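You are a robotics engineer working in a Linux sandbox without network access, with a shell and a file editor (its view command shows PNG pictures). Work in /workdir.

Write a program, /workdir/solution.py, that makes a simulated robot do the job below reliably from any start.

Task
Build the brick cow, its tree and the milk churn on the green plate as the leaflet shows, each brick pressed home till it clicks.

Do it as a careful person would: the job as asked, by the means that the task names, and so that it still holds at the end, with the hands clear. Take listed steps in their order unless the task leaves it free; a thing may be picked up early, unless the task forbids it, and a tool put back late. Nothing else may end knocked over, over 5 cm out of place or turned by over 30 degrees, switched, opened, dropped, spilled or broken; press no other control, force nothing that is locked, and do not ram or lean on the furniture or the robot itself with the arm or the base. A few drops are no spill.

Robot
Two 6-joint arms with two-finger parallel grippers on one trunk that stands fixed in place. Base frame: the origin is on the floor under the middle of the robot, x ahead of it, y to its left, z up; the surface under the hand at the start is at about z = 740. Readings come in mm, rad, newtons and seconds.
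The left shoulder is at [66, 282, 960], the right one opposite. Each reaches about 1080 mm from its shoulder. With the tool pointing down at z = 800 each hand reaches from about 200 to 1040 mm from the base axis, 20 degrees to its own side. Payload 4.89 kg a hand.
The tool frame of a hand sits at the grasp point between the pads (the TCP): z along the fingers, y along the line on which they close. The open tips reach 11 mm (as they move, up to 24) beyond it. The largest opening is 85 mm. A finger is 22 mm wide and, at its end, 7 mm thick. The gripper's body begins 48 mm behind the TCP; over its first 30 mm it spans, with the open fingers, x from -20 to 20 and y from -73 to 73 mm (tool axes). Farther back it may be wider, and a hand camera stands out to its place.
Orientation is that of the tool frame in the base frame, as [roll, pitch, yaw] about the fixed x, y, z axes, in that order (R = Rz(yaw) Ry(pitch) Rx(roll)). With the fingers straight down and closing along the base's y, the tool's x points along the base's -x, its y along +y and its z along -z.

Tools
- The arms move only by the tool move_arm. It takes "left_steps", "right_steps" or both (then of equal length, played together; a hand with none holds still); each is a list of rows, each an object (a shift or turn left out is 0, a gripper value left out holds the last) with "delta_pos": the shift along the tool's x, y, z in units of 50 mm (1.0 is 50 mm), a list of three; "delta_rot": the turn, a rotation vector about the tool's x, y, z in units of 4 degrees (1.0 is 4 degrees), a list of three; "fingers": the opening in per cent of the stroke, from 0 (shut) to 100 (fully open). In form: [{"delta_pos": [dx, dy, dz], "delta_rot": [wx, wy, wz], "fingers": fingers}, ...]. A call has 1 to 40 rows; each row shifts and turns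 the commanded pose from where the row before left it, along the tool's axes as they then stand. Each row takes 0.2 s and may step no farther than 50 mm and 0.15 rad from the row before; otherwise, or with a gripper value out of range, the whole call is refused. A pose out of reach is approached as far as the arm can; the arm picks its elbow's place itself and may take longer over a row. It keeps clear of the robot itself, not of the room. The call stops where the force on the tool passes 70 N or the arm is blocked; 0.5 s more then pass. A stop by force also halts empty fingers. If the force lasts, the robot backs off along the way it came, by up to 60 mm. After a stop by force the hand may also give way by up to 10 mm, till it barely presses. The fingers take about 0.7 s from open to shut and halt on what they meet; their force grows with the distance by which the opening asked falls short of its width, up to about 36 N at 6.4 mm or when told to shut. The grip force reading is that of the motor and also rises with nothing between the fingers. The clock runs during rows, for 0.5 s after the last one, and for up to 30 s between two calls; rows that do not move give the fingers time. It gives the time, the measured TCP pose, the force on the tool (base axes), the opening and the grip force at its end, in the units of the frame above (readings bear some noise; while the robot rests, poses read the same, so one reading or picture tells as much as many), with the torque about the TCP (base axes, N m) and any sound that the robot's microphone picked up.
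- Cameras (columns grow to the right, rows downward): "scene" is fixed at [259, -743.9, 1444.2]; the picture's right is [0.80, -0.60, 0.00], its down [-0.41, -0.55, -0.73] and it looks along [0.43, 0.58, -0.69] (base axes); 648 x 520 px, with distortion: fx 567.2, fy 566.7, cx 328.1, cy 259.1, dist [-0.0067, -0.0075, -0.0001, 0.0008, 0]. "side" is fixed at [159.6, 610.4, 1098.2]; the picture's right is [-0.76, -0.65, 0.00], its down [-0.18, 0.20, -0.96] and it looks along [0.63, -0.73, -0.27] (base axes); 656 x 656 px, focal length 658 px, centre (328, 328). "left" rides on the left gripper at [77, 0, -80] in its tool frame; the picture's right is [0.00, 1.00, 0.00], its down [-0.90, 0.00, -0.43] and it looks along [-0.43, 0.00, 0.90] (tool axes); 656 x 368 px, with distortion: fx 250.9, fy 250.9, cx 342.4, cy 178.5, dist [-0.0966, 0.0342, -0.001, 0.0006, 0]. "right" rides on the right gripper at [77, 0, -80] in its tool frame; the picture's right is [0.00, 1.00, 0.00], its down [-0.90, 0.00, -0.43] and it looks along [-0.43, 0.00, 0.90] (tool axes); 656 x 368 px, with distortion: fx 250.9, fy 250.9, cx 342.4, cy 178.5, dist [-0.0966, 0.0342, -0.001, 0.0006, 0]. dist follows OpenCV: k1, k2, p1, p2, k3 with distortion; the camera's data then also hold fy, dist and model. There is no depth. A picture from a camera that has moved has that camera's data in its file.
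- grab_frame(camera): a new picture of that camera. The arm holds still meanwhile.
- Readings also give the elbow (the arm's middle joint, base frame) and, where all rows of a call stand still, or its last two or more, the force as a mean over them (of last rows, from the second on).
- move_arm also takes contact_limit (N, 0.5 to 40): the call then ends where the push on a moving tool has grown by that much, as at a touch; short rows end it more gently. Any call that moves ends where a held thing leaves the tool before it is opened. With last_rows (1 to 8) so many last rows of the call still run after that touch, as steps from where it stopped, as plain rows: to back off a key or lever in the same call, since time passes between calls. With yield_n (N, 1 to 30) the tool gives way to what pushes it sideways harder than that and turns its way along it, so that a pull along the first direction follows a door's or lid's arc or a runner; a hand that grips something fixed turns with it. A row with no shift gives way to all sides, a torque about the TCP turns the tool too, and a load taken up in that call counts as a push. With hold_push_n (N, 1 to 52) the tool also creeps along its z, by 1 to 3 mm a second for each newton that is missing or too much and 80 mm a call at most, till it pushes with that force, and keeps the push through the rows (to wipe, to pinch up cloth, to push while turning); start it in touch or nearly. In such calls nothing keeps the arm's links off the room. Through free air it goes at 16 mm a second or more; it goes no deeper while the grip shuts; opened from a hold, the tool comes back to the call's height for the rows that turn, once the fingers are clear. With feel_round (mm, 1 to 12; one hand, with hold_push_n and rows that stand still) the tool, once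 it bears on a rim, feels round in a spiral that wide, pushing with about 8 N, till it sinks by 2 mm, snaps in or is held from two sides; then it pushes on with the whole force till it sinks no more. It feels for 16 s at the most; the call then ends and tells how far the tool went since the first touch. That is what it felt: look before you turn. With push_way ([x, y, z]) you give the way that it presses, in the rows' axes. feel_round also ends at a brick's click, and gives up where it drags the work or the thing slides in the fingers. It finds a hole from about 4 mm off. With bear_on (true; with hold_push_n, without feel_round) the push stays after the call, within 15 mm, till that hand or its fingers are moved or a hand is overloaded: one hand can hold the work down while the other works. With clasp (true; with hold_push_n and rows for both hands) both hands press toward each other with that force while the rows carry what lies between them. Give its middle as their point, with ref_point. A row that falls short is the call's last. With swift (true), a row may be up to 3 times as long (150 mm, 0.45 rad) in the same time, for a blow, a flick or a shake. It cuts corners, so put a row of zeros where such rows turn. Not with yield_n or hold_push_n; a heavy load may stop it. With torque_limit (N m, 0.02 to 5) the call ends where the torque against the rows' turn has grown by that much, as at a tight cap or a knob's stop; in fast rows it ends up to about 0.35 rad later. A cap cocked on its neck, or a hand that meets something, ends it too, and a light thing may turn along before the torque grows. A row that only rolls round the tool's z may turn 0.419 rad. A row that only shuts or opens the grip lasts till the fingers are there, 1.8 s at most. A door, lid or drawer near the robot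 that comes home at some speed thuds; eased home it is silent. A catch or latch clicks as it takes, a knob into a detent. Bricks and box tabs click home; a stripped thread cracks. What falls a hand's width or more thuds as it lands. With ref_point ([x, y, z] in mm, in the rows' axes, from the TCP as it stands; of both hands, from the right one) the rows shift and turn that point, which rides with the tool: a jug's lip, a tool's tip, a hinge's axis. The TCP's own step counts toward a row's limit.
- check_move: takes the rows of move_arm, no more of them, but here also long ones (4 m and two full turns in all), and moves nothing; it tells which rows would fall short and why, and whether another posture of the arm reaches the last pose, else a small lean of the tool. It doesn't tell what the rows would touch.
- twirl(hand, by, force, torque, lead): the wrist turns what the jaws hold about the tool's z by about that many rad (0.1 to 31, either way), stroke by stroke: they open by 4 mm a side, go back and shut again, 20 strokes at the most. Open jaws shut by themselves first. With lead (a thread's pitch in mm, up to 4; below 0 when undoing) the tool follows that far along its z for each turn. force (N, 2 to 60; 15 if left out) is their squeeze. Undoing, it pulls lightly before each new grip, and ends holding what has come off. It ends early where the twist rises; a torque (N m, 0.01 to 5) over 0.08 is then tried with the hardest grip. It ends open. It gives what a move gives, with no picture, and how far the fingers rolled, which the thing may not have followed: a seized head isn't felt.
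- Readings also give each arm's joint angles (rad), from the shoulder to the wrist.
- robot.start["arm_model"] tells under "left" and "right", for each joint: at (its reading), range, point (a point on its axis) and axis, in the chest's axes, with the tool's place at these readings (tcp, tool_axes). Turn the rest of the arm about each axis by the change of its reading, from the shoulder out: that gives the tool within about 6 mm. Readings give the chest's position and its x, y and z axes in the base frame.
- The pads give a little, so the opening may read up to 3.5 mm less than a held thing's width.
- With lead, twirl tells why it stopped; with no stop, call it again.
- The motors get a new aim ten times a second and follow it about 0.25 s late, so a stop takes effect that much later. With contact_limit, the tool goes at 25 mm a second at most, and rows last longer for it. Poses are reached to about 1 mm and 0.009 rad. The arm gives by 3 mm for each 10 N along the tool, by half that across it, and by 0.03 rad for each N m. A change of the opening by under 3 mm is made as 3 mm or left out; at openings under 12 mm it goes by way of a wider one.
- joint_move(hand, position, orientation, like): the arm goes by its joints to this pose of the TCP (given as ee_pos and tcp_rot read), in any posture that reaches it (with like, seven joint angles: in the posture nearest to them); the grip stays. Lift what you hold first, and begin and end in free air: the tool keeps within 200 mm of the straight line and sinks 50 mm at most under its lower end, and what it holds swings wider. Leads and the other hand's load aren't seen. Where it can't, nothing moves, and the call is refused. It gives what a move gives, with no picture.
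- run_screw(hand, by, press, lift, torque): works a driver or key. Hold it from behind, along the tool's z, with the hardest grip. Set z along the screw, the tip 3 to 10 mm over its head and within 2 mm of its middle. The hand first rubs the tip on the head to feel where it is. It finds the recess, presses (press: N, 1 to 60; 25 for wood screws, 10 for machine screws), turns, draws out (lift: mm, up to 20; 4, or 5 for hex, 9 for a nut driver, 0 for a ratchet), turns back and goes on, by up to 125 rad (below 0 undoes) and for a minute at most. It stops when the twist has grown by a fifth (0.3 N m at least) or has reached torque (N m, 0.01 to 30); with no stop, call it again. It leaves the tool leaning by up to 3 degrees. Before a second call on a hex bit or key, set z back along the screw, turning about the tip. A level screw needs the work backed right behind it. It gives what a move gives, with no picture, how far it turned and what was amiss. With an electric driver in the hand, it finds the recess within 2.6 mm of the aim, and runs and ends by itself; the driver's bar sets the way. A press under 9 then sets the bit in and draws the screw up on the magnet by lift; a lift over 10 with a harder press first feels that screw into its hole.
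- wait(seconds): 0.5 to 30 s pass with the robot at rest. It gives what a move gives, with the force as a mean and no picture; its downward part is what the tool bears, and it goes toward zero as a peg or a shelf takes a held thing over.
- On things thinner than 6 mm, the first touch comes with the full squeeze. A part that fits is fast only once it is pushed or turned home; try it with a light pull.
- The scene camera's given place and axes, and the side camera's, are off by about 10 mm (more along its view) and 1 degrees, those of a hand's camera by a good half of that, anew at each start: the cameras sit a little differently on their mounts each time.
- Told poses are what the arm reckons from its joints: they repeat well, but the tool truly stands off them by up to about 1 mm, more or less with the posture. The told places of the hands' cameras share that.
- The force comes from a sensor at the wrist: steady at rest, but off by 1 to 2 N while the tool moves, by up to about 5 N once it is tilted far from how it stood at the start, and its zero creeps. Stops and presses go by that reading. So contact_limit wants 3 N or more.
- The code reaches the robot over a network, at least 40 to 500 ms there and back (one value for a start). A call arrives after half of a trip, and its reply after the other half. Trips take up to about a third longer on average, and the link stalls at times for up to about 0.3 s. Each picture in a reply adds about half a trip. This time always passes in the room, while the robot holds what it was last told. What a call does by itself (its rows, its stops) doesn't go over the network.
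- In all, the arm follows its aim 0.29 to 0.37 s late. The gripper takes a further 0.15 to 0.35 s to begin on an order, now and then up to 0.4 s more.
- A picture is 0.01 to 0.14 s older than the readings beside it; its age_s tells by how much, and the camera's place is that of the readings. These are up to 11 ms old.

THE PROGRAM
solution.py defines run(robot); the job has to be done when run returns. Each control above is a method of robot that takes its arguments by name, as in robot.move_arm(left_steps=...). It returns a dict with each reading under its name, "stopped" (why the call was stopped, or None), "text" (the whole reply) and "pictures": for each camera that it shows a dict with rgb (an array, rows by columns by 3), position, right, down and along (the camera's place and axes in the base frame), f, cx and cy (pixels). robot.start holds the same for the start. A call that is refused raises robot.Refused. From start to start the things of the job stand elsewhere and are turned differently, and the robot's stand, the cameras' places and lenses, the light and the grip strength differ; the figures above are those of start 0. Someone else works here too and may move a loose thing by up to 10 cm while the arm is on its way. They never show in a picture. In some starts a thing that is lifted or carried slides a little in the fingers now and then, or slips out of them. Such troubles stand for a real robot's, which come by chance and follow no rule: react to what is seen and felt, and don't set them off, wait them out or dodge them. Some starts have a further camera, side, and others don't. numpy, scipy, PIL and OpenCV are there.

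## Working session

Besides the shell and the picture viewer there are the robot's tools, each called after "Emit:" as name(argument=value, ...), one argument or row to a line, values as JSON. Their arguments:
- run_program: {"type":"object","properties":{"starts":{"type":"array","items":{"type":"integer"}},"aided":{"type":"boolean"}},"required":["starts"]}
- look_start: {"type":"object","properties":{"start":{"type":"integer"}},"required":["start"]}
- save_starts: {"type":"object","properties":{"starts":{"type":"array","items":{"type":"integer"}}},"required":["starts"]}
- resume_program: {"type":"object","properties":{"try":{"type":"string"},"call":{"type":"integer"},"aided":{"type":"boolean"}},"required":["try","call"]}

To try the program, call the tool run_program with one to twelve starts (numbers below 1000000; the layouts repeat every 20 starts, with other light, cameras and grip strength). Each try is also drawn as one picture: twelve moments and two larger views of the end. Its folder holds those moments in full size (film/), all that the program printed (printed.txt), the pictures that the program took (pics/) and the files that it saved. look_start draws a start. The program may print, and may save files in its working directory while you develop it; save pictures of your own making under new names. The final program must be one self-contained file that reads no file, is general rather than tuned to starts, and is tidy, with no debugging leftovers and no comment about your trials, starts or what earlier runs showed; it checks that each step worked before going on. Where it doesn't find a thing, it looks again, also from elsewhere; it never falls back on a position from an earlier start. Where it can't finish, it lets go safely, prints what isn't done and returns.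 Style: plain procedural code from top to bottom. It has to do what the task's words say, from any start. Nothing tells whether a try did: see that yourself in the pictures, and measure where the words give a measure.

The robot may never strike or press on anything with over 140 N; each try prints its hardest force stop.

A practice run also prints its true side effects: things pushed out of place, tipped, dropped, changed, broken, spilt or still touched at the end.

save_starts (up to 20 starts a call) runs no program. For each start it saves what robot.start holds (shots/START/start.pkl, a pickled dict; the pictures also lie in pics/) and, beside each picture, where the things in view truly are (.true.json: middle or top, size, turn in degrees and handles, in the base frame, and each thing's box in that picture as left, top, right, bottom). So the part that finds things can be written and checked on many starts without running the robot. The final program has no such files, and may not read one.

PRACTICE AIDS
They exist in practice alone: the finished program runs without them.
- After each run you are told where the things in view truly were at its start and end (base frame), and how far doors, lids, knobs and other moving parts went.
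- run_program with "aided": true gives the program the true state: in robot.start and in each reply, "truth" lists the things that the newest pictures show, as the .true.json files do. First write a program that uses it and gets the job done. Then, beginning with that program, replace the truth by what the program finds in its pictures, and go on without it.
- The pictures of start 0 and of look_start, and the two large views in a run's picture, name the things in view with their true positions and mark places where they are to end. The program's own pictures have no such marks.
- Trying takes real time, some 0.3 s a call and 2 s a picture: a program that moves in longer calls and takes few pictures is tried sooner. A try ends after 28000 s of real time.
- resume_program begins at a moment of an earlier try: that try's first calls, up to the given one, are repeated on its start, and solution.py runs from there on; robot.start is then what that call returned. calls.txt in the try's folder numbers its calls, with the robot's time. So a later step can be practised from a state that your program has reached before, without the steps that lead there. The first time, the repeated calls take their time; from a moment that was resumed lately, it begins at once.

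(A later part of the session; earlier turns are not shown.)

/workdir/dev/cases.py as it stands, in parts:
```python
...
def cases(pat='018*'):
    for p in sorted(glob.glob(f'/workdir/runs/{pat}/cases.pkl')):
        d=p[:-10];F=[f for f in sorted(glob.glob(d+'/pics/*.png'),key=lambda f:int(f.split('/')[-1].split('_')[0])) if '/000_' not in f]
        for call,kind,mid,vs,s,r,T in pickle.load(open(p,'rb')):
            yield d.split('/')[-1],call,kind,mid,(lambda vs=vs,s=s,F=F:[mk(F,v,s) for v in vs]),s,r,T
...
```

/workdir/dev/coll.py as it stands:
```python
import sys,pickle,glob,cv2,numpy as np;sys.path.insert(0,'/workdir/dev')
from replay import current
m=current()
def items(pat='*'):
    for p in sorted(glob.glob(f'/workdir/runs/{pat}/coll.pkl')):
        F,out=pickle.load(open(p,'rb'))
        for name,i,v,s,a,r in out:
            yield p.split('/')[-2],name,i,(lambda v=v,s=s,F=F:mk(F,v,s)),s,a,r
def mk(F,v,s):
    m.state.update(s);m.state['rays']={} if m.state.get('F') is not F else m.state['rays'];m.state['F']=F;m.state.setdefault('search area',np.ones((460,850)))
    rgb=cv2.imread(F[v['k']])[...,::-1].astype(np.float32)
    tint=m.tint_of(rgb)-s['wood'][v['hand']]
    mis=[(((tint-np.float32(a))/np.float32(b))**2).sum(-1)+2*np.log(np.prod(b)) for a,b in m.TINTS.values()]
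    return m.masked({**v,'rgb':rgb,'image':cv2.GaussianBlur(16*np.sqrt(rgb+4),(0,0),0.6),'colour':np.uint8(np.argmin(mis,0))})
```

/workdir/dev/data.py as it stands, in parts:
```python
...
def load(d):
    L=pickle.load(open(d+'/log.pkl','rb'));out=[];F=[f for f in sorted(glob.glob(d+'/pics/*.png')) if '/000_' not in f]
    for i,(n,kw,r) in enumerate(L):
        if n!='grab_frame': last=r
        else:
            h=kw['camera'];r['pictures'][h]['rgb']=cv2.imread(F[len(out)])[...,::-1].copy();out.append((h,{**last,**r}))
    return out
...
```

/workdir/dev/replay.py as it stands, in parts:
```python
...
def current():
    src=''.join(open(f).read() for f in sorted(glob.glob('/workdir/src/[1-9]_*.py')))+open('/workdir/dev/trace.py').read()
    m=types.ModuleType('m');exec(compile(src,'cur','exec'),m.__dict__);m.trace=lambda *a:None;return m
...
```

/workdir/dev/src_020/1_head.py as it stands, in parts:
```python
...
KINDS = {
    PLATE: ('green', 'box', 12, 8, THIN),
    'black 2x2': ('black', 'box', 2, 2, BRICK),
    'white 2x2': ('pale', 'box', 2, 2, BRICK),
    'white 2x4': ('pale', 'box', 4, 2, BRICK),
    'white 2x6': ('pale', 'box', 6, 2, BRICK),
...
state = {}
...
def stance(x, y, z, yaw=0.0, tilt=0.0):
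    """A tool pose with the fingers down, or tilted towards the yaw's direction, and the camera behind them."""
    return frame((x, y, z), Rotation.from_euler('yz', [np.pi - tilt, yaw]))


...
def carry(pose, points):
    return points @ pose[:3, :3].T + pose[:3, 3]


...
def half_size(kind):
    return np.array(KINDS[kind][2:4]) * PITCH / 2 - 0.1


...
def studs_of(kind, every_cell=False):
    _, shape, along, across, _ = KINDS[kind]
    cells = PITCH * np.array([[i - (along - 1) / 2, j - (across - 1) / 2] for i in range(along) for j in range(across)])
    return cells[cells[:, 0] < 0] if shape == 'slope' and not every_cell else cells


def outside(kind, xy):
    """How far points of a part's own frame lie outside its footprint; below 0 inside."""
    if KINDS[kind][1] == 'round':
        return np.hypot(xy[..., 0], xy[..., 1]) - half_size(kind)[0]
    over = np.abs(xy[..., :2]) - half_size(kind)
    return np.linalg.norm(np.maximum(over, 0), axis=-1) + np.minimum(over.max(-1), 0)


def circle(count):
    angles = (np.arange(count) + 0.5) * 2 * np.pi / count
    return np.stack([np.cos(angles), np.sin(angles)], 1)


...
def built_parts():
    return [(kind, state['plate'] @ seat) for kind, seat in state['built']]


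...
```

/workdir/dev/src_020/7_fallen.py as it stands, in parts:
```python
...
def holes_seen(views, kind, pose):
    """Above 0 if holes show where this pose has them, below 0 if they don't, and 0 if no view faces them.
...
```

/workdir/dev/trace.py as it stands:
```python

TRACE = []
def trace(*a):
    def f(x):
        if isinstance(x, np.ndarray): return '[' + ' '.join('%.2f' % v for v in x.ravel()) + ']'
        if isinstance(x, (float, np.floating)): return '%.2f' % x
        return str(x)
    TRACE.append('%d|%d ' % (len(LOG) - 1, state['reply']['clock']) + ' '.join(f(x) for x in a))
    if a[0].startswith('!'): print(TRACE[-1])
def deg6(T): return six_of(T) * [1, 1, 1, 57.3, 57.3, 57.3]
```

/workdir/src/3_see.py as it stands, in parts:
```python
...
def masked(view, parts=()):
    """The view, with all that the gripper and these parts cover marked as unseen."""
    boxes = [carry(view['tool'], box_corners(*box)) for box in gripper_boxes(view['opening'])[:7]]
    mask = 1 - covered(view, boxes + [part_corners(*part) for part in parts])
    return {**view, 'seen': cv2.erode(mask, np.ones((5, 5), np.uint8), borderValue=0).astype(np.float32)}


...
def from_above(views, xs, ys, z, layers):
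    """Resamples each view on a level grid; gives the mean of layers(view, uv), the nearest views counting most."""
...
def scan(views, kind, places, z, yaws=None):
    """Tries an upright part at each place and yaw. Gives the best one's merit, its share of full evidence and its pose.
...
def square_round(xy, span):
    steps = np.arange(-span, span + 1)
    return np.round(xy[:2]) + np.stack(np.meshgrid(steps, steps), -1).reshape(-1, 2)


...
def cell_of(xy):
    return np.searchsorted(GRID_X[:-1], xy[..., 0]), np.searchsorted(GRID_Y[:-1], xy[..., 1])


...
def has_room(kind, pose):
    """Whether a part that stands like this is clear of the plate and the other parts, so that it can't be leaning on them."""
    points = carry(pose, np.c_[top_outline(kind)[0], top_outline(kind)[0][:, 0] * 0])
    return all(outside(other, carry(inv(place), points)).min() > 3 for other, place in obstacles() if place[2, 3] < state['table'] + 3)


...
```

```bash
cd /workdir && cat dev/droptest.py dev/cases.py dev/refit.py dev/drops.sh; cat dev/faults.py; ls runs | tr '\n' ' '; ls /tmp/*.pkl | head -50
```

```text
# ---------------------------------------------------------------- dev: drop test
import copy as _copy
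CASES = []
_look, _lying, _trace = look, lying_pose, trace
def trace(*a):
    _trace(*(('*' + a[0][1:],) + a[1:] if a[0].startswith('!') else a))
def look(hand):
    v = _look(hand); v['k'] = sum(l[0] == 'grab_frame' for l in LOG) - 1; return v
def _truth():
    out = {}
    for l in LOG[-14:]:
        t = l[2].get('truth') or []
        for x in (t.get('things', []) if isinstance(t, dict) else t): out[x['name'], tuple(np.round(np.array(x['centre']) / 5))] = x
    return list(out.values())
def lying_pose(views, kind, middle):
    t0 = _time.time(); r = _lying(views, kind, middle)
    snap = _copy.deepcopy({k: state[k] for k in ('mount', 'plate', 'built', 'loose', 'held', 'table', 'wood', 'foot', 'work area', 'search area')})
    T = _truth(); T = min(T, key=lambda x: np.linalg.norm(np.array(x['centre']) - middle)) if T else None
    CASES.append((len(LOG) - 1, kind, middle, [{k: x for k, x in v.items() if k not in ('image', 'colour', 'seen')} for v in views], snap, r, T))
    _pickle.dump(CASES, open('cases.pkl', 'wb'))
    if T: trace('truth', T['name'], T['centre'], 'yaw', T['yaw'], 'tilt', T['tilt'], 'time', _time.time() - t0)
    return r
def build():
    rng = np.random.default_rng(int(abs(state['reply']['left_ee_pos'][0]) * 10 + abs(state['reply']['right_ee_pos'][1]) * 1000) + SEED)
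    views = get_ready()
    state['plate'] = min(state['plate'], state['plate'] @ flat(0, 0, 0, np.pi), key=building_cost)
    account_for_all(views)
    for step in LEAFLET[:rng.integers(*BUILD)]:
        if not add_part(step): return
    res = []
    for n in range(DROPS):
        part = state['loose'][rng.integers(len(state['loose']))]
        mode = MODES[rng.integers(len(MODES))]
        for _ in range(30):
            P = state['plate']
            if mode == 'plate': xy = carry(P, np.r_[rng.uniform(-90, 90), rng.uniform(-5, 55), 0])
            elif mode == 'edge': xy = carry(P, np.r_[rng.uniform(-90, 90), rng.choice([-1, 1]) * rng.uniform(60, 76), 0])
            elif mode == 'cow': xy = carry(P, np.r_[rng.uniform(-100, 20), -32 + rng.uniform(-28, 28), 0])
            elif mode == 'part': xy = state['loose'][rng.integers(len(state['loose']))]['pose'][:3, 3] + np.r_[rng.uniform(-20, 20, 2), 0]
            else: xy = free_spots(part, P[:2, 3] + rng.uniform(-200, 200, 2))[0]
            plan = moving_plan(part, flat(xy[0], xy[1], 960, heading(part['pose']) + rng.uniform(-1, 1)))
            if plan is not None: break
        if plan is None or not pick(plan):
            search(part['pose'][:2, 3], part); continue
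        hand, held = plan['hand'], state['held']
        pose = plan['spot'] @ inv(held['grip'])
        if mode == 'tilt':
            for _ in range(20):
                t = stance(*pose[:3, 3], heading(pose), rng.choice([-1, 1]) * rng.uniform(0.7, 1.0))
                if reachable(hand, raised(t, -60)): pose = t; break
        skin = hand_skin(held['width'] + 10, held)
        while clearance(raised(pose, -10), skin, obstacles()) > 60 and pose[2, 3] > 830: pose = raised(pose, -10)
        pose = drawn_in(hand, raised(pose, rng.uniform(0, 40)))
        travel(hand, pose)
        trace('!DROP', n, part['kind'], mode, pose[:3, 3])
        let_go()
        c0 = len(LOG)
        search(tool(hand)[:2, 3])
        trace('!RESULT', part['kind'], mode, 'missing', missing(), 'calls', len(LOG) - c0)
        res.append('%s/%s/%s' % (part['kind'], mode, 'FAIL' if missing() else len(LOG) - c0))
        if missing(): break
    print('; '.join(res))
    del LEAFLET[len(state['built']):]
SEED, BUILD, DROPS, MODES = 1, (2, 13), 7, ['plate', 'edge', 'cow', 'cow', 'part', 'tilt', 'tilt']
import sys,pickle,glob,cv2,numpy as np;sys.path.insert(0,'/workdir/dev')
from coll import m,mk
def cases(pat='018*'):
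    for p in sorted(glob.glob(f'/workdir/runs/{pat}/cases.pkl')):
        d=p[:-10];F=[f for f in sorted(glob.glob(d+'/pics/*.png'),key=lambda f:int(f.split('/')[-1].split('_')[0])) if '/000_' not in f]
        for call,kind,mid,vs,s,r,T in pickle.load(open(p,'rb')):
            yield d.split('/')[-1],call,kind,mid,(lambda vs=vs,s=s,F=F:[mk(F,v,s) for v in vs]),s,r,T
def strip(views,kind,mid,pose,n=6,R=42,size=130,raw=False):
    row=[]
    for v in views[:n]:
        loc=m.carry(m.inv(m.camera_of(v)),mid);c=m.pixels(v,loc);r=R*v['focal'][0]/loc[2];z=size/(2*r)
        M=np.array([[z,0,size/2-z*c[0]],[0,z,size/2-z*c[1]]])
        im=np.uint8(np.clip(v['rgb'][...,::-1],0,255));vt=m.votes_for(v,kind)
        a=cv2.warpAffine(im,M,(size,size),flags=cv2.INTER_CUBIC);b=cv2.warpAffine(np.uint8(128+100*vt),M,(size,size),flags=0)
        b=np.dstack([b]*3)
        if pose is not None:
            q=m.pixels(v,m.carry(m.inv(m.camera_of(v))@pose,m.hull_points(kind)))*z+M[:,2]
            cv2.polylines(b,[cv2.convexHull(np.int32(q.round()))],True,(0,0,255),1)
        row+=[a,b]
    row+=[np.zeros((size,size,3),np.uint8)]*(2*n-len(row))
    return np.hstack(row)
if __name__=='__main__':
    rows=[];want=sys.argv[1:]
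    for run,call,kind,mid,mkv,s,r,T in cases('*'):
        if f'{run}:{call}' in want:
            im=strip(mkv(),kind,mid,r[0]);cv2.putText(im,f'{run[9:]}:{call}',(2,12),0,0.45,(255,0,255),1);rows.append(im)
    cv2.imwrite('/tmp/a.png',np.vstack(rows))
import sys,time;sys.path.insert(0,'/workdir/dev')
from cases import *
from multiprocessing import Pool
pat=sys.argv[1];only=sys.argv[2] if len(sys.argv)>2 else ''
C=[c for c in cases(pat) if only in c[2]]
def one(i):
    run,call,kind,mid,mkv,s,r,T=C[i]
    views=mkv();v,mid2=m.best_voted(views,kind,(mid-20,mid+20))
    p,mis=m.lying_pose(views,kind,mid2)
    out='%s:%d %s v%.1f mis %.1f'%(run[4:].replace('start',''),call,kind,v,mis)
    if p is not None:
        c=m.carry(p,np.array([0,0,m.KINDS[kind][4]/2+2.25]));tilt=round(np.degrees(np.arccos(p[2,2])))
        out+=' tilt %d'%tilt
        if T and np.linalg.norm(c-T['centre'])<15: out+=' T %d err %s'%(T['tilt'],np.round(c-T['centre'],1))
        f=sorted(m.state['fits'],key=lambda x:x[0]);alt=[x for x in f if x[2][:3,2]@p[:3,2]<0.7]
        out+=' holes %.2f up %s'%((f[0][1]-f[0][0])/8,np.round(p[:3,2],1))
        if alt: out+=' alt dm %.1f holes %.2f'%(alt[0][1]-mis,(alt[0][1]-alt[0][0])/8)
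    im=strip(views,kind,mid2,p);cv2.putText(im,f'{run[9:]}:{call}',(2,12),0,0.45,(255,0,255),1);cv2.imwrite(f'/tmp/case_{run[9:]}_{call}.png',im)
    return out
with Pool(2) as P:
    for o in P.imap(one,range(len(C))): print(o)
#!/bin/bash
grep -E "\*DROP|\*lying|truth|\*right|\*no |\*RESULT|reached|pinched|\*missed|\*voted|pop" /workdir/runs/$1/trace.txt | sed 's/\.00\b//g; s/two-by-//; s/ brick//; s/|[0-9]* / /' | cut -c1-170

# ---------------------------------------------------------------- dev: fault injection
_add, _press, _line_up = add_part, press, line_up
RNG = np.random.default_rng(0)
FAULT = {}
def drag_plate():
    kind, pose = built_parts()[-1]
    for _ in range(200):
        D = flat(*RNG.uniform(-60, 60, 2), 0, RNG.uniform(-0.2, 0.2))
        new = state['plate'] @ D
        if np.hypot(*D[:2, 3]) < 12: continue
        ok = all(outside(PLATE, carry(inv(state['plate'] @ flat(*t * D[:2, 3], 0, t * heading(D))), part_corners(p['kind'], p['pose']))).min() > 6 for p in state['loose'] for t in (0.5, 1))
        if ok and part_corners(PLATE, new)[:, 0].max() < state['foot'].min() - 15 and part_corners(PLATE, new)[:, 0].min() > 440: break
    else:
        trace('!FAULT no room to drag'); return
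    hand = state['busy']; g = grasps(kind)
    g = min(g, key=lambda w: w['cost'] + strain(hand, pose @ w['pose']) + crowding(pose @ w['pose'], w['width'], [t for t in obstacles() if abs(t[1] - pose).max() > 1e-6]))
    at = pose @ g['pose']
    set_fingers(hand, g['width'] + 10); travel(hand, raised(at, 35)); move(hand, raised(at, 2), step=8); set_fingers(hand, 0)
    to = new @ inv(state['plate']) @ raised(at, 2)
    move(hand, to, step=4); set_fingers(hand, g['width'] + 10); move(hand, raised(to, 40))
    trace('!FAULT dragged plate to', deg6(new))
def crowd(kind):
    part = next(p for p in state['loose'] if p['kind'] == kind)
    for other in [p for p in state['loose'] if p['kind'] in ('lime 2x2', 'red 2x3', 'brown 2x4')]:
        for s in (1, -1):
            spot = part['pose'] @ flat(0, s * (16 + 5 + half_size(other['kind'])[0]), 0, np.pi / 2)
            if not all(outside(k, carry(inv(p), part_corners(other['kind'], spot))).min() > 4 for k, p in obstacles(other)): continue
            plan = moving_plan(other, spot)
            if plan is not None and pick(plan):
                put_away(spot); trace('!FAULT crowded', kind, other['kind']); return
    trace('!FAULT no crowding')
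def add_part(step):
    global RNG
    n = len(state['built'])
    if n == 0:
        RNG = np.random.default_rng(int(state['plate'][0, 3] * 100))
        FAULT.update(drag=RNG.choice([1, 5, 6, 11]), miss=set(RNG.choice(20, 3)))
    if n == FAULT['drag']: drag_plate()
    if n == 4: crowd(step[0])
    return _add(step)
def line_up(pose, away, studs):
    n = len(state['built'])
    if n in FAULT['miss'] and not away.any():
        FAULT['miss'].discard(n); a = RNG.uniform(0, 6.3); r = RNG.uniform(1, 2.5)
        pose = pose @ flat(r * np.cos(a), r * np.sin(a), 0); trace('!FAULT aim off', r)
    return _line_up(pose, away, studs)
def press(hand, force, lean=(0, 0)):
    if np.any(lean) and not FAULT.get('leaned'):
        FAULT['leaned'] = True; lean = -0.7 * lean; trace('!FAULT wrong lean')
    return _press(hand, force, lean)
002_start0 003_start0 004_start0 005_start0 006_start0 007_start0 009_start1 009_start2 010_start12 010_start14 010_start18 010_start20 010_start3 010_start5 010_start7 010_start9 011_start0 012_start1 012_start2 012_start3 012_start4 012_start5 012_start6 013_start3 014_start3 015_start3 016_start10 016_start11 016_start2 016_start3 016_start4 016_start5 016_start6 016_start7 016_start8 016_start9 017_start12 017_start13 017_start14 017_start15 017_start16 017_start17 017_start18 017_start19 017_start21 017_start26 017_start31 017_start36 018_start10 018_start12 018_start2 018_start3 018_start7 018_start8 019_start1 019_start11 019_start13 019_start14 019_start4 019_start5 019_start6 019_start9 020_start20 020_start22 020_start23 020_start24 020_start25 020_start34 021_start40 021_start41 021_start42 021_start43 021_start44 021_start45 021_start46 021_start47 021_start48 021_start49 021_start50 021_start51 /tmp/cal.pkl
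/tmp/res.pkl
/tmp/seats_021_start40.pkl
/tmp/seats_021_start41.pkl
/tmp/seats_021_start42.pkl
/tmp/seats_021_start43.pkl
/tmp/seats_021_start44.pkl
/tmp/seats_021_start45.pkl
/tmp/seats_021_start46.pkl
/tmp/seats_021_start47.pkl
/tmp/seats_021_start48.pkl
/tmp/seats_021_start49.pkl
/tmp/seats_021_start50.pkl
/tmp/stocks_021_start40.pkl
/tmp/stocks_021_start41.pkl
/tmp/stocks_021_start42.pkl
/tmp/stocks_021_start43.pkl
/tmp/stocks_021_start44.pkl
/tmp/stocks_021_start45.pkl
/tmp/stocks_021_start46.pkl
/tmp/stocks_021_start47.pkl
/tmp/stocks_021_start48.pkl
/tmp/stocks_021_start49.pkl
/tmp/stocks_021_start50.pkl
/tmp/stocks_021_start51.pkl
```

```bash
cd /workdir && cp -r src dev/src_021 && cat dev/coll.py | head -30; cat > /tmp/cov.py <<'EOF'
import sys,glob,pickle,numpy as np
sys.path.insert(0,'/workdir/dev')
from replay import *
m=current()
def fat(v): return {**v,'image':v['image'].astype(np.float32),'seen':v['seen'].astype(np.float32)}
for f in sorted(glob.glob('/tmp/stocks_021*.pkl')):
    for e in pickle.load(open(f,'rb')):
        if e['what']!='stock' or not e['state']['loose']: continue
        m.state.update(e['state'])
        views=[m.masked(fat(v),m.built_parts()) for v in e['views']]
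        shares,w=m.from_above(views,m.GRID_X,m.GRID_Y,m.state['table']+12,m.colour_layers)
        colours=np.where(w>0,shares.argmax(-1),-1)
        cv2=m.cv2
        shown=cv2.erode(cv2.morphologyEx(np.uint8(colours>=0),cv2.MORPH_CLOSE,np.ones((61,61))),np.ones((35,35)))>0
        out=[]
        for p in e['state']['loose']:
            c=m.cell_of(p['pose'][:2,3])
            if not shown[c]: continue
            k=p['kind'];face=(m.studs_of(k,True)[:,None]+5*m.circle(4)).reshape(-1,2);face=face[m.outside(k,face)<-1]
            s=colours[m.cell_of(m.carry(p['pose'],np.c_[face,0*face[:,0]]))]
            cov=np.mean((s==list(m.TINTS).index(m.KINDS[k][0]))|(s<0))
            same=[q for q in e['after']['loose'] if q['kind']==k and np.hypot(*(q['pose']-p['pose'])[:2,3])<5]
            sh=m.scan(views,k,m.square_round(p['pose'][:2,3],3),m.state['table'])[1]
            if cov<1 or not same or sh<0.45: out.append('%s cov %.2f w %.3f sh %.2f %s'%(k,cov,w[c],sh,'' if same else 'LOST'))
        print(f[-11:-4],e['call'],len(views),'; '.join(out),flush=True)
EOF
python3 /tmp/cov.py
```

```text
import sys,pickle,glob,cv2,numpy as np;sys.path.insert(0,'/workdir/dev')
from replay import current
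m=current()
def items(pat='*'):
    for p in sorted(glob.glob(f'/workdir/runs/{pat}/coll.pkl')):
        F,out=pickle.load(open(p,'rb'))
        for name,i,v,s,a,r in out:
            yield p.split('/')[-2],name,i,(lambda v=v,s=s,F=F:mk(F,v,s)),s,a,r
def mk(F,v,s):
    m.state.update(s);m.state['rays']={} if m.state.get('F') is not F else m.state['rays'];m.state['F']=F;m.state.setdefault('search area',np.ones((460,850)))
    rgb=cv2.imread(F[v['k']])[...,::-1].astype(np.float32)
    tint=m.tint_of(rgb)-s['wood'][v['hand']]
    mis=[(((tint-np.float32(a))/np.float32(b))**2).sum(-1)+2*np.log(np.prod(b)) for a,b in m.TINTS.values()]
    return m.masked({**v,'rgb':rgb,'image':cv2.GaussianBlur(16*np.sqrt(rgb+4),(0,0),0.6),'colour':np.uint8(np.argmin(mis,0))})
start40 177 6 white 2x6 cov 0.00 w 0.403 sh 0.00 LOST
start41 173 6 grey round cov 0.75 w 0.195 sh 0.70 ; brown 2x2 cov 0.94 w 0.033 sh 0.74 
start41 530 6 
start42 466 6 
start43 243 6 brown 2x3 cov 0.00 w 0.640 sh 0.00 LOST; lime 4x4 plate cov 0.88 w 0.010 sh 0.68 
start45 416 6 grey round cov 1.00 w 0.037 sh 0.69 LOST; pink slope cov 0.00 w 0.312 sh 0.00 LOST
start45 467 25 
start46 782 6 lime 2x2 cov 0.00 w 0.527 sh 0.00 LOST
start47 122 6 black 2x2 cov 0.00 w 0.502 sh 0.00 LOST; lime 4x4 plate cov 0.95 w 0.313 sh 0.76 
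start47 369 6 
start48 208 6 brown 2x2 cov 0.00 w 0.753 sh 0.00 LOST
start48 249 6 
start48 399 6 
start48 446 6 
start50 135 6 white 2x4 plate cov 0.88 w 0.108 sh 0.77 ; white 2x2 cov 0.00 w 0.482 sh 0.00 LOST; lime 4x4 plate cov 0.89 w 0.022 sh 0.68 
start51 100 6 white 2x6 cov 0.98 w 0.037 sh 0.72 ; white 2x4 plate cov 0.72 w 0.074 sh 0.53 ; white 2x2 cov 1.00 w 0.084 sh 0.56 LOST; grey round cov 0.83 w 0.042 sh 0.68 LOST; black 2x2 cov 0.00 w 0.554 sh 0.00 LOST; pink slope cov 1.00 w 0.141 sh 0.39 
start51 135 6 brown 2x3 cov 0.92 w 0.320 sh 0.77 
start51 169 6 black 2x2 cov 0.94 w 0.121 sh 0.79 ; brown 2x3 cov 0.88 w 0.318 sh 0.67 
start51 203 6 brown 2x3 cov 0.92 w 0.319 sh 0.66 
start51 239 6 black 2x2 cov 0.94 w 0.116 sh 0.76 
start51 275 6 brown 2x3 cov 0.79 w 0.316 sh 0.65 ; black 2x2 cov 0.94 w 0.121 sh 0.78 
start51 309 6 black 2x2 cov 0.94 w 0.123 sh 0.81 
start51 345 6 brown 2x3 cov 0.79 w 0.317 sh 0.68 
start51 379 6 brown 2x3 cov 0.88 w 0.321 sh 0.67 
start51 415 6 brown 2x3 cov 0.88 w 0.321 sh 0.69 
start51 451 6 brown 2x3 cov 0.88 w 0.323 sh 0.71 
start51 628 25 grey round cov 1.00 w 0.384 sh 0.68 LOST
start51 692 25 
start51 756 25 white 2x4 plate cov 0.94 w 0.423 sh 0.72 ; brown 2x3 cov 0.96 w 0.399 sh 0.73 
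start51 790 6 brown 2x3 cov 0.83 w 0.319 sh 0.68 
start51 824 6 brown 2x3 cov 0.92 w 0.321 sh 0.72 
```

```bash
cd /workdir && cat > /tmp/stand.py <<'EOF'
import sys,time;sys.path.insert(0,'/workdir/dev')
from cases import *
from multiprocessing import Pool
C=list(cases('01[89]*'))
def fat(v): return {**v,'image':v['image'].astype(np.float32),'seen':v['seen'].astype(np.float32)}
def best(views,kind,mid):
    col=m.KINDS[kind][0]
    tries=[(*m.scan(views,k,m.square_round(mid,int(m.half_size(k).max())-4),m.state['table']),k) for k in m.KINDS if m.KINDS[k][0]==col]
    merit,share,pose,k=max(tries,key=lambda o:o[0])
    up=m.holes_seen(views,k,pose); dn=m.holes_seen(views,k,pose@m.stance(0,0,m.KINDS[k][4]+4.5))
    return share,k,m.has_room(k,pose),up,dn
def one(i):
    run,call,kind,mid,mkv,s,r,T=C[i]
    views=mkv()[:-6]
    if not views: return (0,'none')
    share,k,room,up,dn=best(views,kind,mid)
    return share,'%.2f %s:%d %s -> %s room %d up %.2f dn %.2f'%(share,run[2:].replace('start',''),call,kind,k,room,up,dn)+(' T %s tilt %d z %d'%(T['name'][-22:],T['tilt'],T['centre'][2]) if T and np.linalg.norm(mid-T['centre'])<40 else '')
with Pool(2) as P:
    for o in sorted(P.map(one,range(len(C))),reverse=True)[:42]: print(o[1])
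print(len(C))
for f in sorted(glob.glob('/tmp/stocks_021*.pkl')):
    for e in pickle.load(open(f,'rb')):
        if e['what']=='lying':
            m.state.update(e['state']); print(f[-11:-4],e['call'],e['kind'],best([fat(v) for v in e['views'][:-6]],e['kind'],e['middle']))
EOF
time python3 /tmp/stand.py
```

```text
0.86 9_6:182 white 2x6 -> white 2x6 room 1 up 0.46 dn 0.00 T white two-by-six brick tilt 0 z 752
0.82 9_9:862 lime 2x2 -> lime 2x2 room 0 up 0.41 dn 0.00
0.79 9_6:419 pink slope -> pink slope room 1 up 0.49 dn 0.00 T wo-by-two sloped brick tilt 0 z 752
0.72 9_1:407 white 2x6 -> white 2x6 room 1 up 0.42 dn 0.00 T white two-by-six brick tilt 0 z 752
0.66 8_3:471 grey round -> grey round room 1 up 0.43 dn 0.00
0.53 8_2:631 brown 2x4 -> brown 2x4 room 0 up 0.24 dn 0.00 T rown two-by-four brick tilt 13 z 759
0.51 8_10:359 brown round -> brown round room 0 up 0.14 dn 0.00
0.49 8_10:423 brown round -> brown round room 0 up 0.12 dn 0.00
0.48 8_2:521 brown 2x4 -> brown 2x4 room 0 up 0.22 dn 0.00 T rown two-by-four brick tilt 13 z 759
0.47 8_10:295 brown round -> brown round room 0 up 0.11 dn 0.00
0.47 8_2:695 brown 2x4 -> brown 2x4 room 0 up 0.17 dn 0.00 T rown two-by-four brick tilt 13 z 759
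0.47 8_12:447 brown round -> brown round room 1 up 0.19 dn 0.00
0.46 8_12:471 brown round -> brown round room 0 up 0.18 dn 0.00
0.46 8_2:533 lime 2x2 -> lime 2x2 room 0 up 0.16 dn 0.00
0.45 8_12:459 lime 4x4 plate -> lime 4x4 plate room 1 up 0.11 dn 0.00
0.44 9_5:440 pink slope -> pink slope room 1 up 0.20 dn 0.00 T wo-by-two sloped brick tilt 19 z 758
0.43 9_13:309 pink slope -> pink slope room 1 up 0.00 dn 0.00 T wo-by-two sloped brick tilt 140 z 746
0.43 8_2:567 brown 2x4 -> brown 2x4 room 0 up 0.15 dn 0.00 T rown two-by-four brick tilt 13 z 759
0.42 9_13:343 pink slope -> pink slope room 1 up 0.03 dn 0.00 T wo-by-two sloped brick tilt 140 z 746
0.41 9_6:431 lime 2x2 -> lime 2x2 room 0 up -0.06 dn 0.00
0.41 8_8:293 white 2x4 -> white 2x4 room 0 up 0.04 dn 0.00 T hite two-by-four brick tilt 13 z 759
0.40 9_4:725 lime 4x4 plate -> lime 2x2 room 1 up 0.21 dn 0.00 T wo-by-two sloped brick tilt 0 z 752
0.37 9_13:493 brown round -> brown round room 0 up 0.07 dn 0.00 T black two-by-two brick tilt 0 z 758
0.37 8_3:376 yellow round -> yellow round room 1 up 0.09 dn -0.11 T yellow round brick tilt 0 z 775
0.35 9_1:372 brown 2x2 -> brown 2x2 room 0 up -0.07 dn 0.00 T brown two-by-two brick tilt 180 z 762
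0.35 9_6:580 yellow round -> yellow round room 0 up 0.07 dn -0.51 T yellow round brick tilt 0 z 762
0.33 8_12:532 brown round -> brown round room 1 up -0.11 dn 0.00
0.32 9_11:573 white 2x4 plate -> white 2x4 room 1 up -0.13 dn 0.00 T by-four building plate tilt 180 z 745
0.31 9_4:668 brown round -> brown round room 0 up 0.00 dn 0.00
0.30 8_3:602 pink slope -> pink slope room 0 up 0.06 dn 0.00 T wo-by-two sloped brick tilt 0 z 762
0.30 9_6:665 white 2x4 plate -> white 2x4 plate room 1 up -0.09 dn 0.00 T by-four building plate tilt 180 z 745
0.29 9_6:638 white 2x4 plate -> white 2x4 plate room 1 up -0.13 dn 0.00 T by-four building plate tilt 180 z 745
0.29 8_3:506 pink slope -> pink slope room 0 up 0.03 dn 0.00 T wo-by-two sloped brick tilt 0 z 762
0.28 9_1:202 white 2x2 -> white 2x4 plate room 0 up 0.39 dn 0.00 T white two-by-two brick tilt 176 z 753
0.27 8_3:674 pink slope -> pink slope room 0 up -0.01 dn 0.00 T wo-by-two sloped brick tilt 0 z 762
0.26 8_3:554 pink slope -> pink slope room 0 up -0.00 dn 0.00 T wo-by-two sloped brick tilt 0 z 762
0.26 8_3:626 pink slope -> pink slope room 0 up -0.02 dn 0.00 T wo-by-two sloped brick tilt 0 z 762
0.26 9_11:744 brown 2x4 -> brown 2x4 room 0 up -0.13 dn 0.00 T rown two-by-four brick tilt 163 z 760
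0.25 9_1:316 pink slope -> pink slope room 1 up 0.09 dn 0.00 T wo-by-two sloped brick tilt 140 z 746
0.25 8_3:578 pink slope -> pink slope room 0 up 0.01 dn 0.00 T wo-by-two sloped brick tilt 0 z 762
0.25 8_3:650 pink slope -> pink slope room 0 up 0.00 dn 0.00 T wo-by-two sloped brick tilt 0 z 762
0.24 8_3:530 pink slope -> pink slope room 0 up -0.00 dn 0.00 T wo-by-two sloped brick tilt 0 z 762
116
start48 411 white 2x4 (np.float32(0.25471312), 'white 2x2', False, np.float32(-0.016142497), np.float32(0.0))
start51 113 white 2x2 (np.float32(0.7264203), 'grey round', True, np.float32(0.44583362), np.float32(0.0))
start51 147 white 2x2 (np.float32(0.1271479), 'grey round', True, np.float32(-0.074104235), np.float32(0.0))
start51 181 white 2x2 (np.float32(0.057675123), 'white 2x2', True, np.float32(-0.23801416), np.float32(0.0))
start51 215 white 2x2 (np.float32(0.2013404), 'grey round', True, np.float32(-0.16528805), np.float32(0.0))
start51 251 white 2x2 (np.float32(0.09683116), 'grey round', True, np.float32(-0.17381704), np.float32(0.0))
start51 287 white 2x2 (np.float32(0.7293717), 'grey round', True, np.float32(0.47671518), np.float32(0.0))
start51 321 white 2x2 (np.float32(0.09183489), 'grey round', True, np.float32(-0.19064166), np.float32(0.0))
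start51 357 white 2x2 (np.float32(0.10243032), 'grey round', True, np.float32(-0.22062764), np.float32(0.0))
start51 391 white 2x2 (np.float32(0.71289366), 'grey round', True, np.float32(0.4640528), np.float32(0.0))
start51 427 white 2x2 (np.float32(0.14167663), 'grey round', True, np.float32(-0.22212021), np.float32(0.0))
start51 641 grey round (0.0, 'white 2x2', True, np.float32(-0.114968486), np.float32(0.0))
start51 705 grey round (0.0, 'white 2x2', True, np.float32(-0.10735706), np.float32(0.0))
start51 768 grey round (np.float32(0.18966801), 'grey round', True, np.float32(-0.1556549), np.float32(0.0))
start51 802 grey round (np.float32(0.06665401), 'grey round', True, np.float32(-0.19640288), np.float32(0.0))
real	1m42.695s
user	3m4.890s
sys	0m8.640s
```

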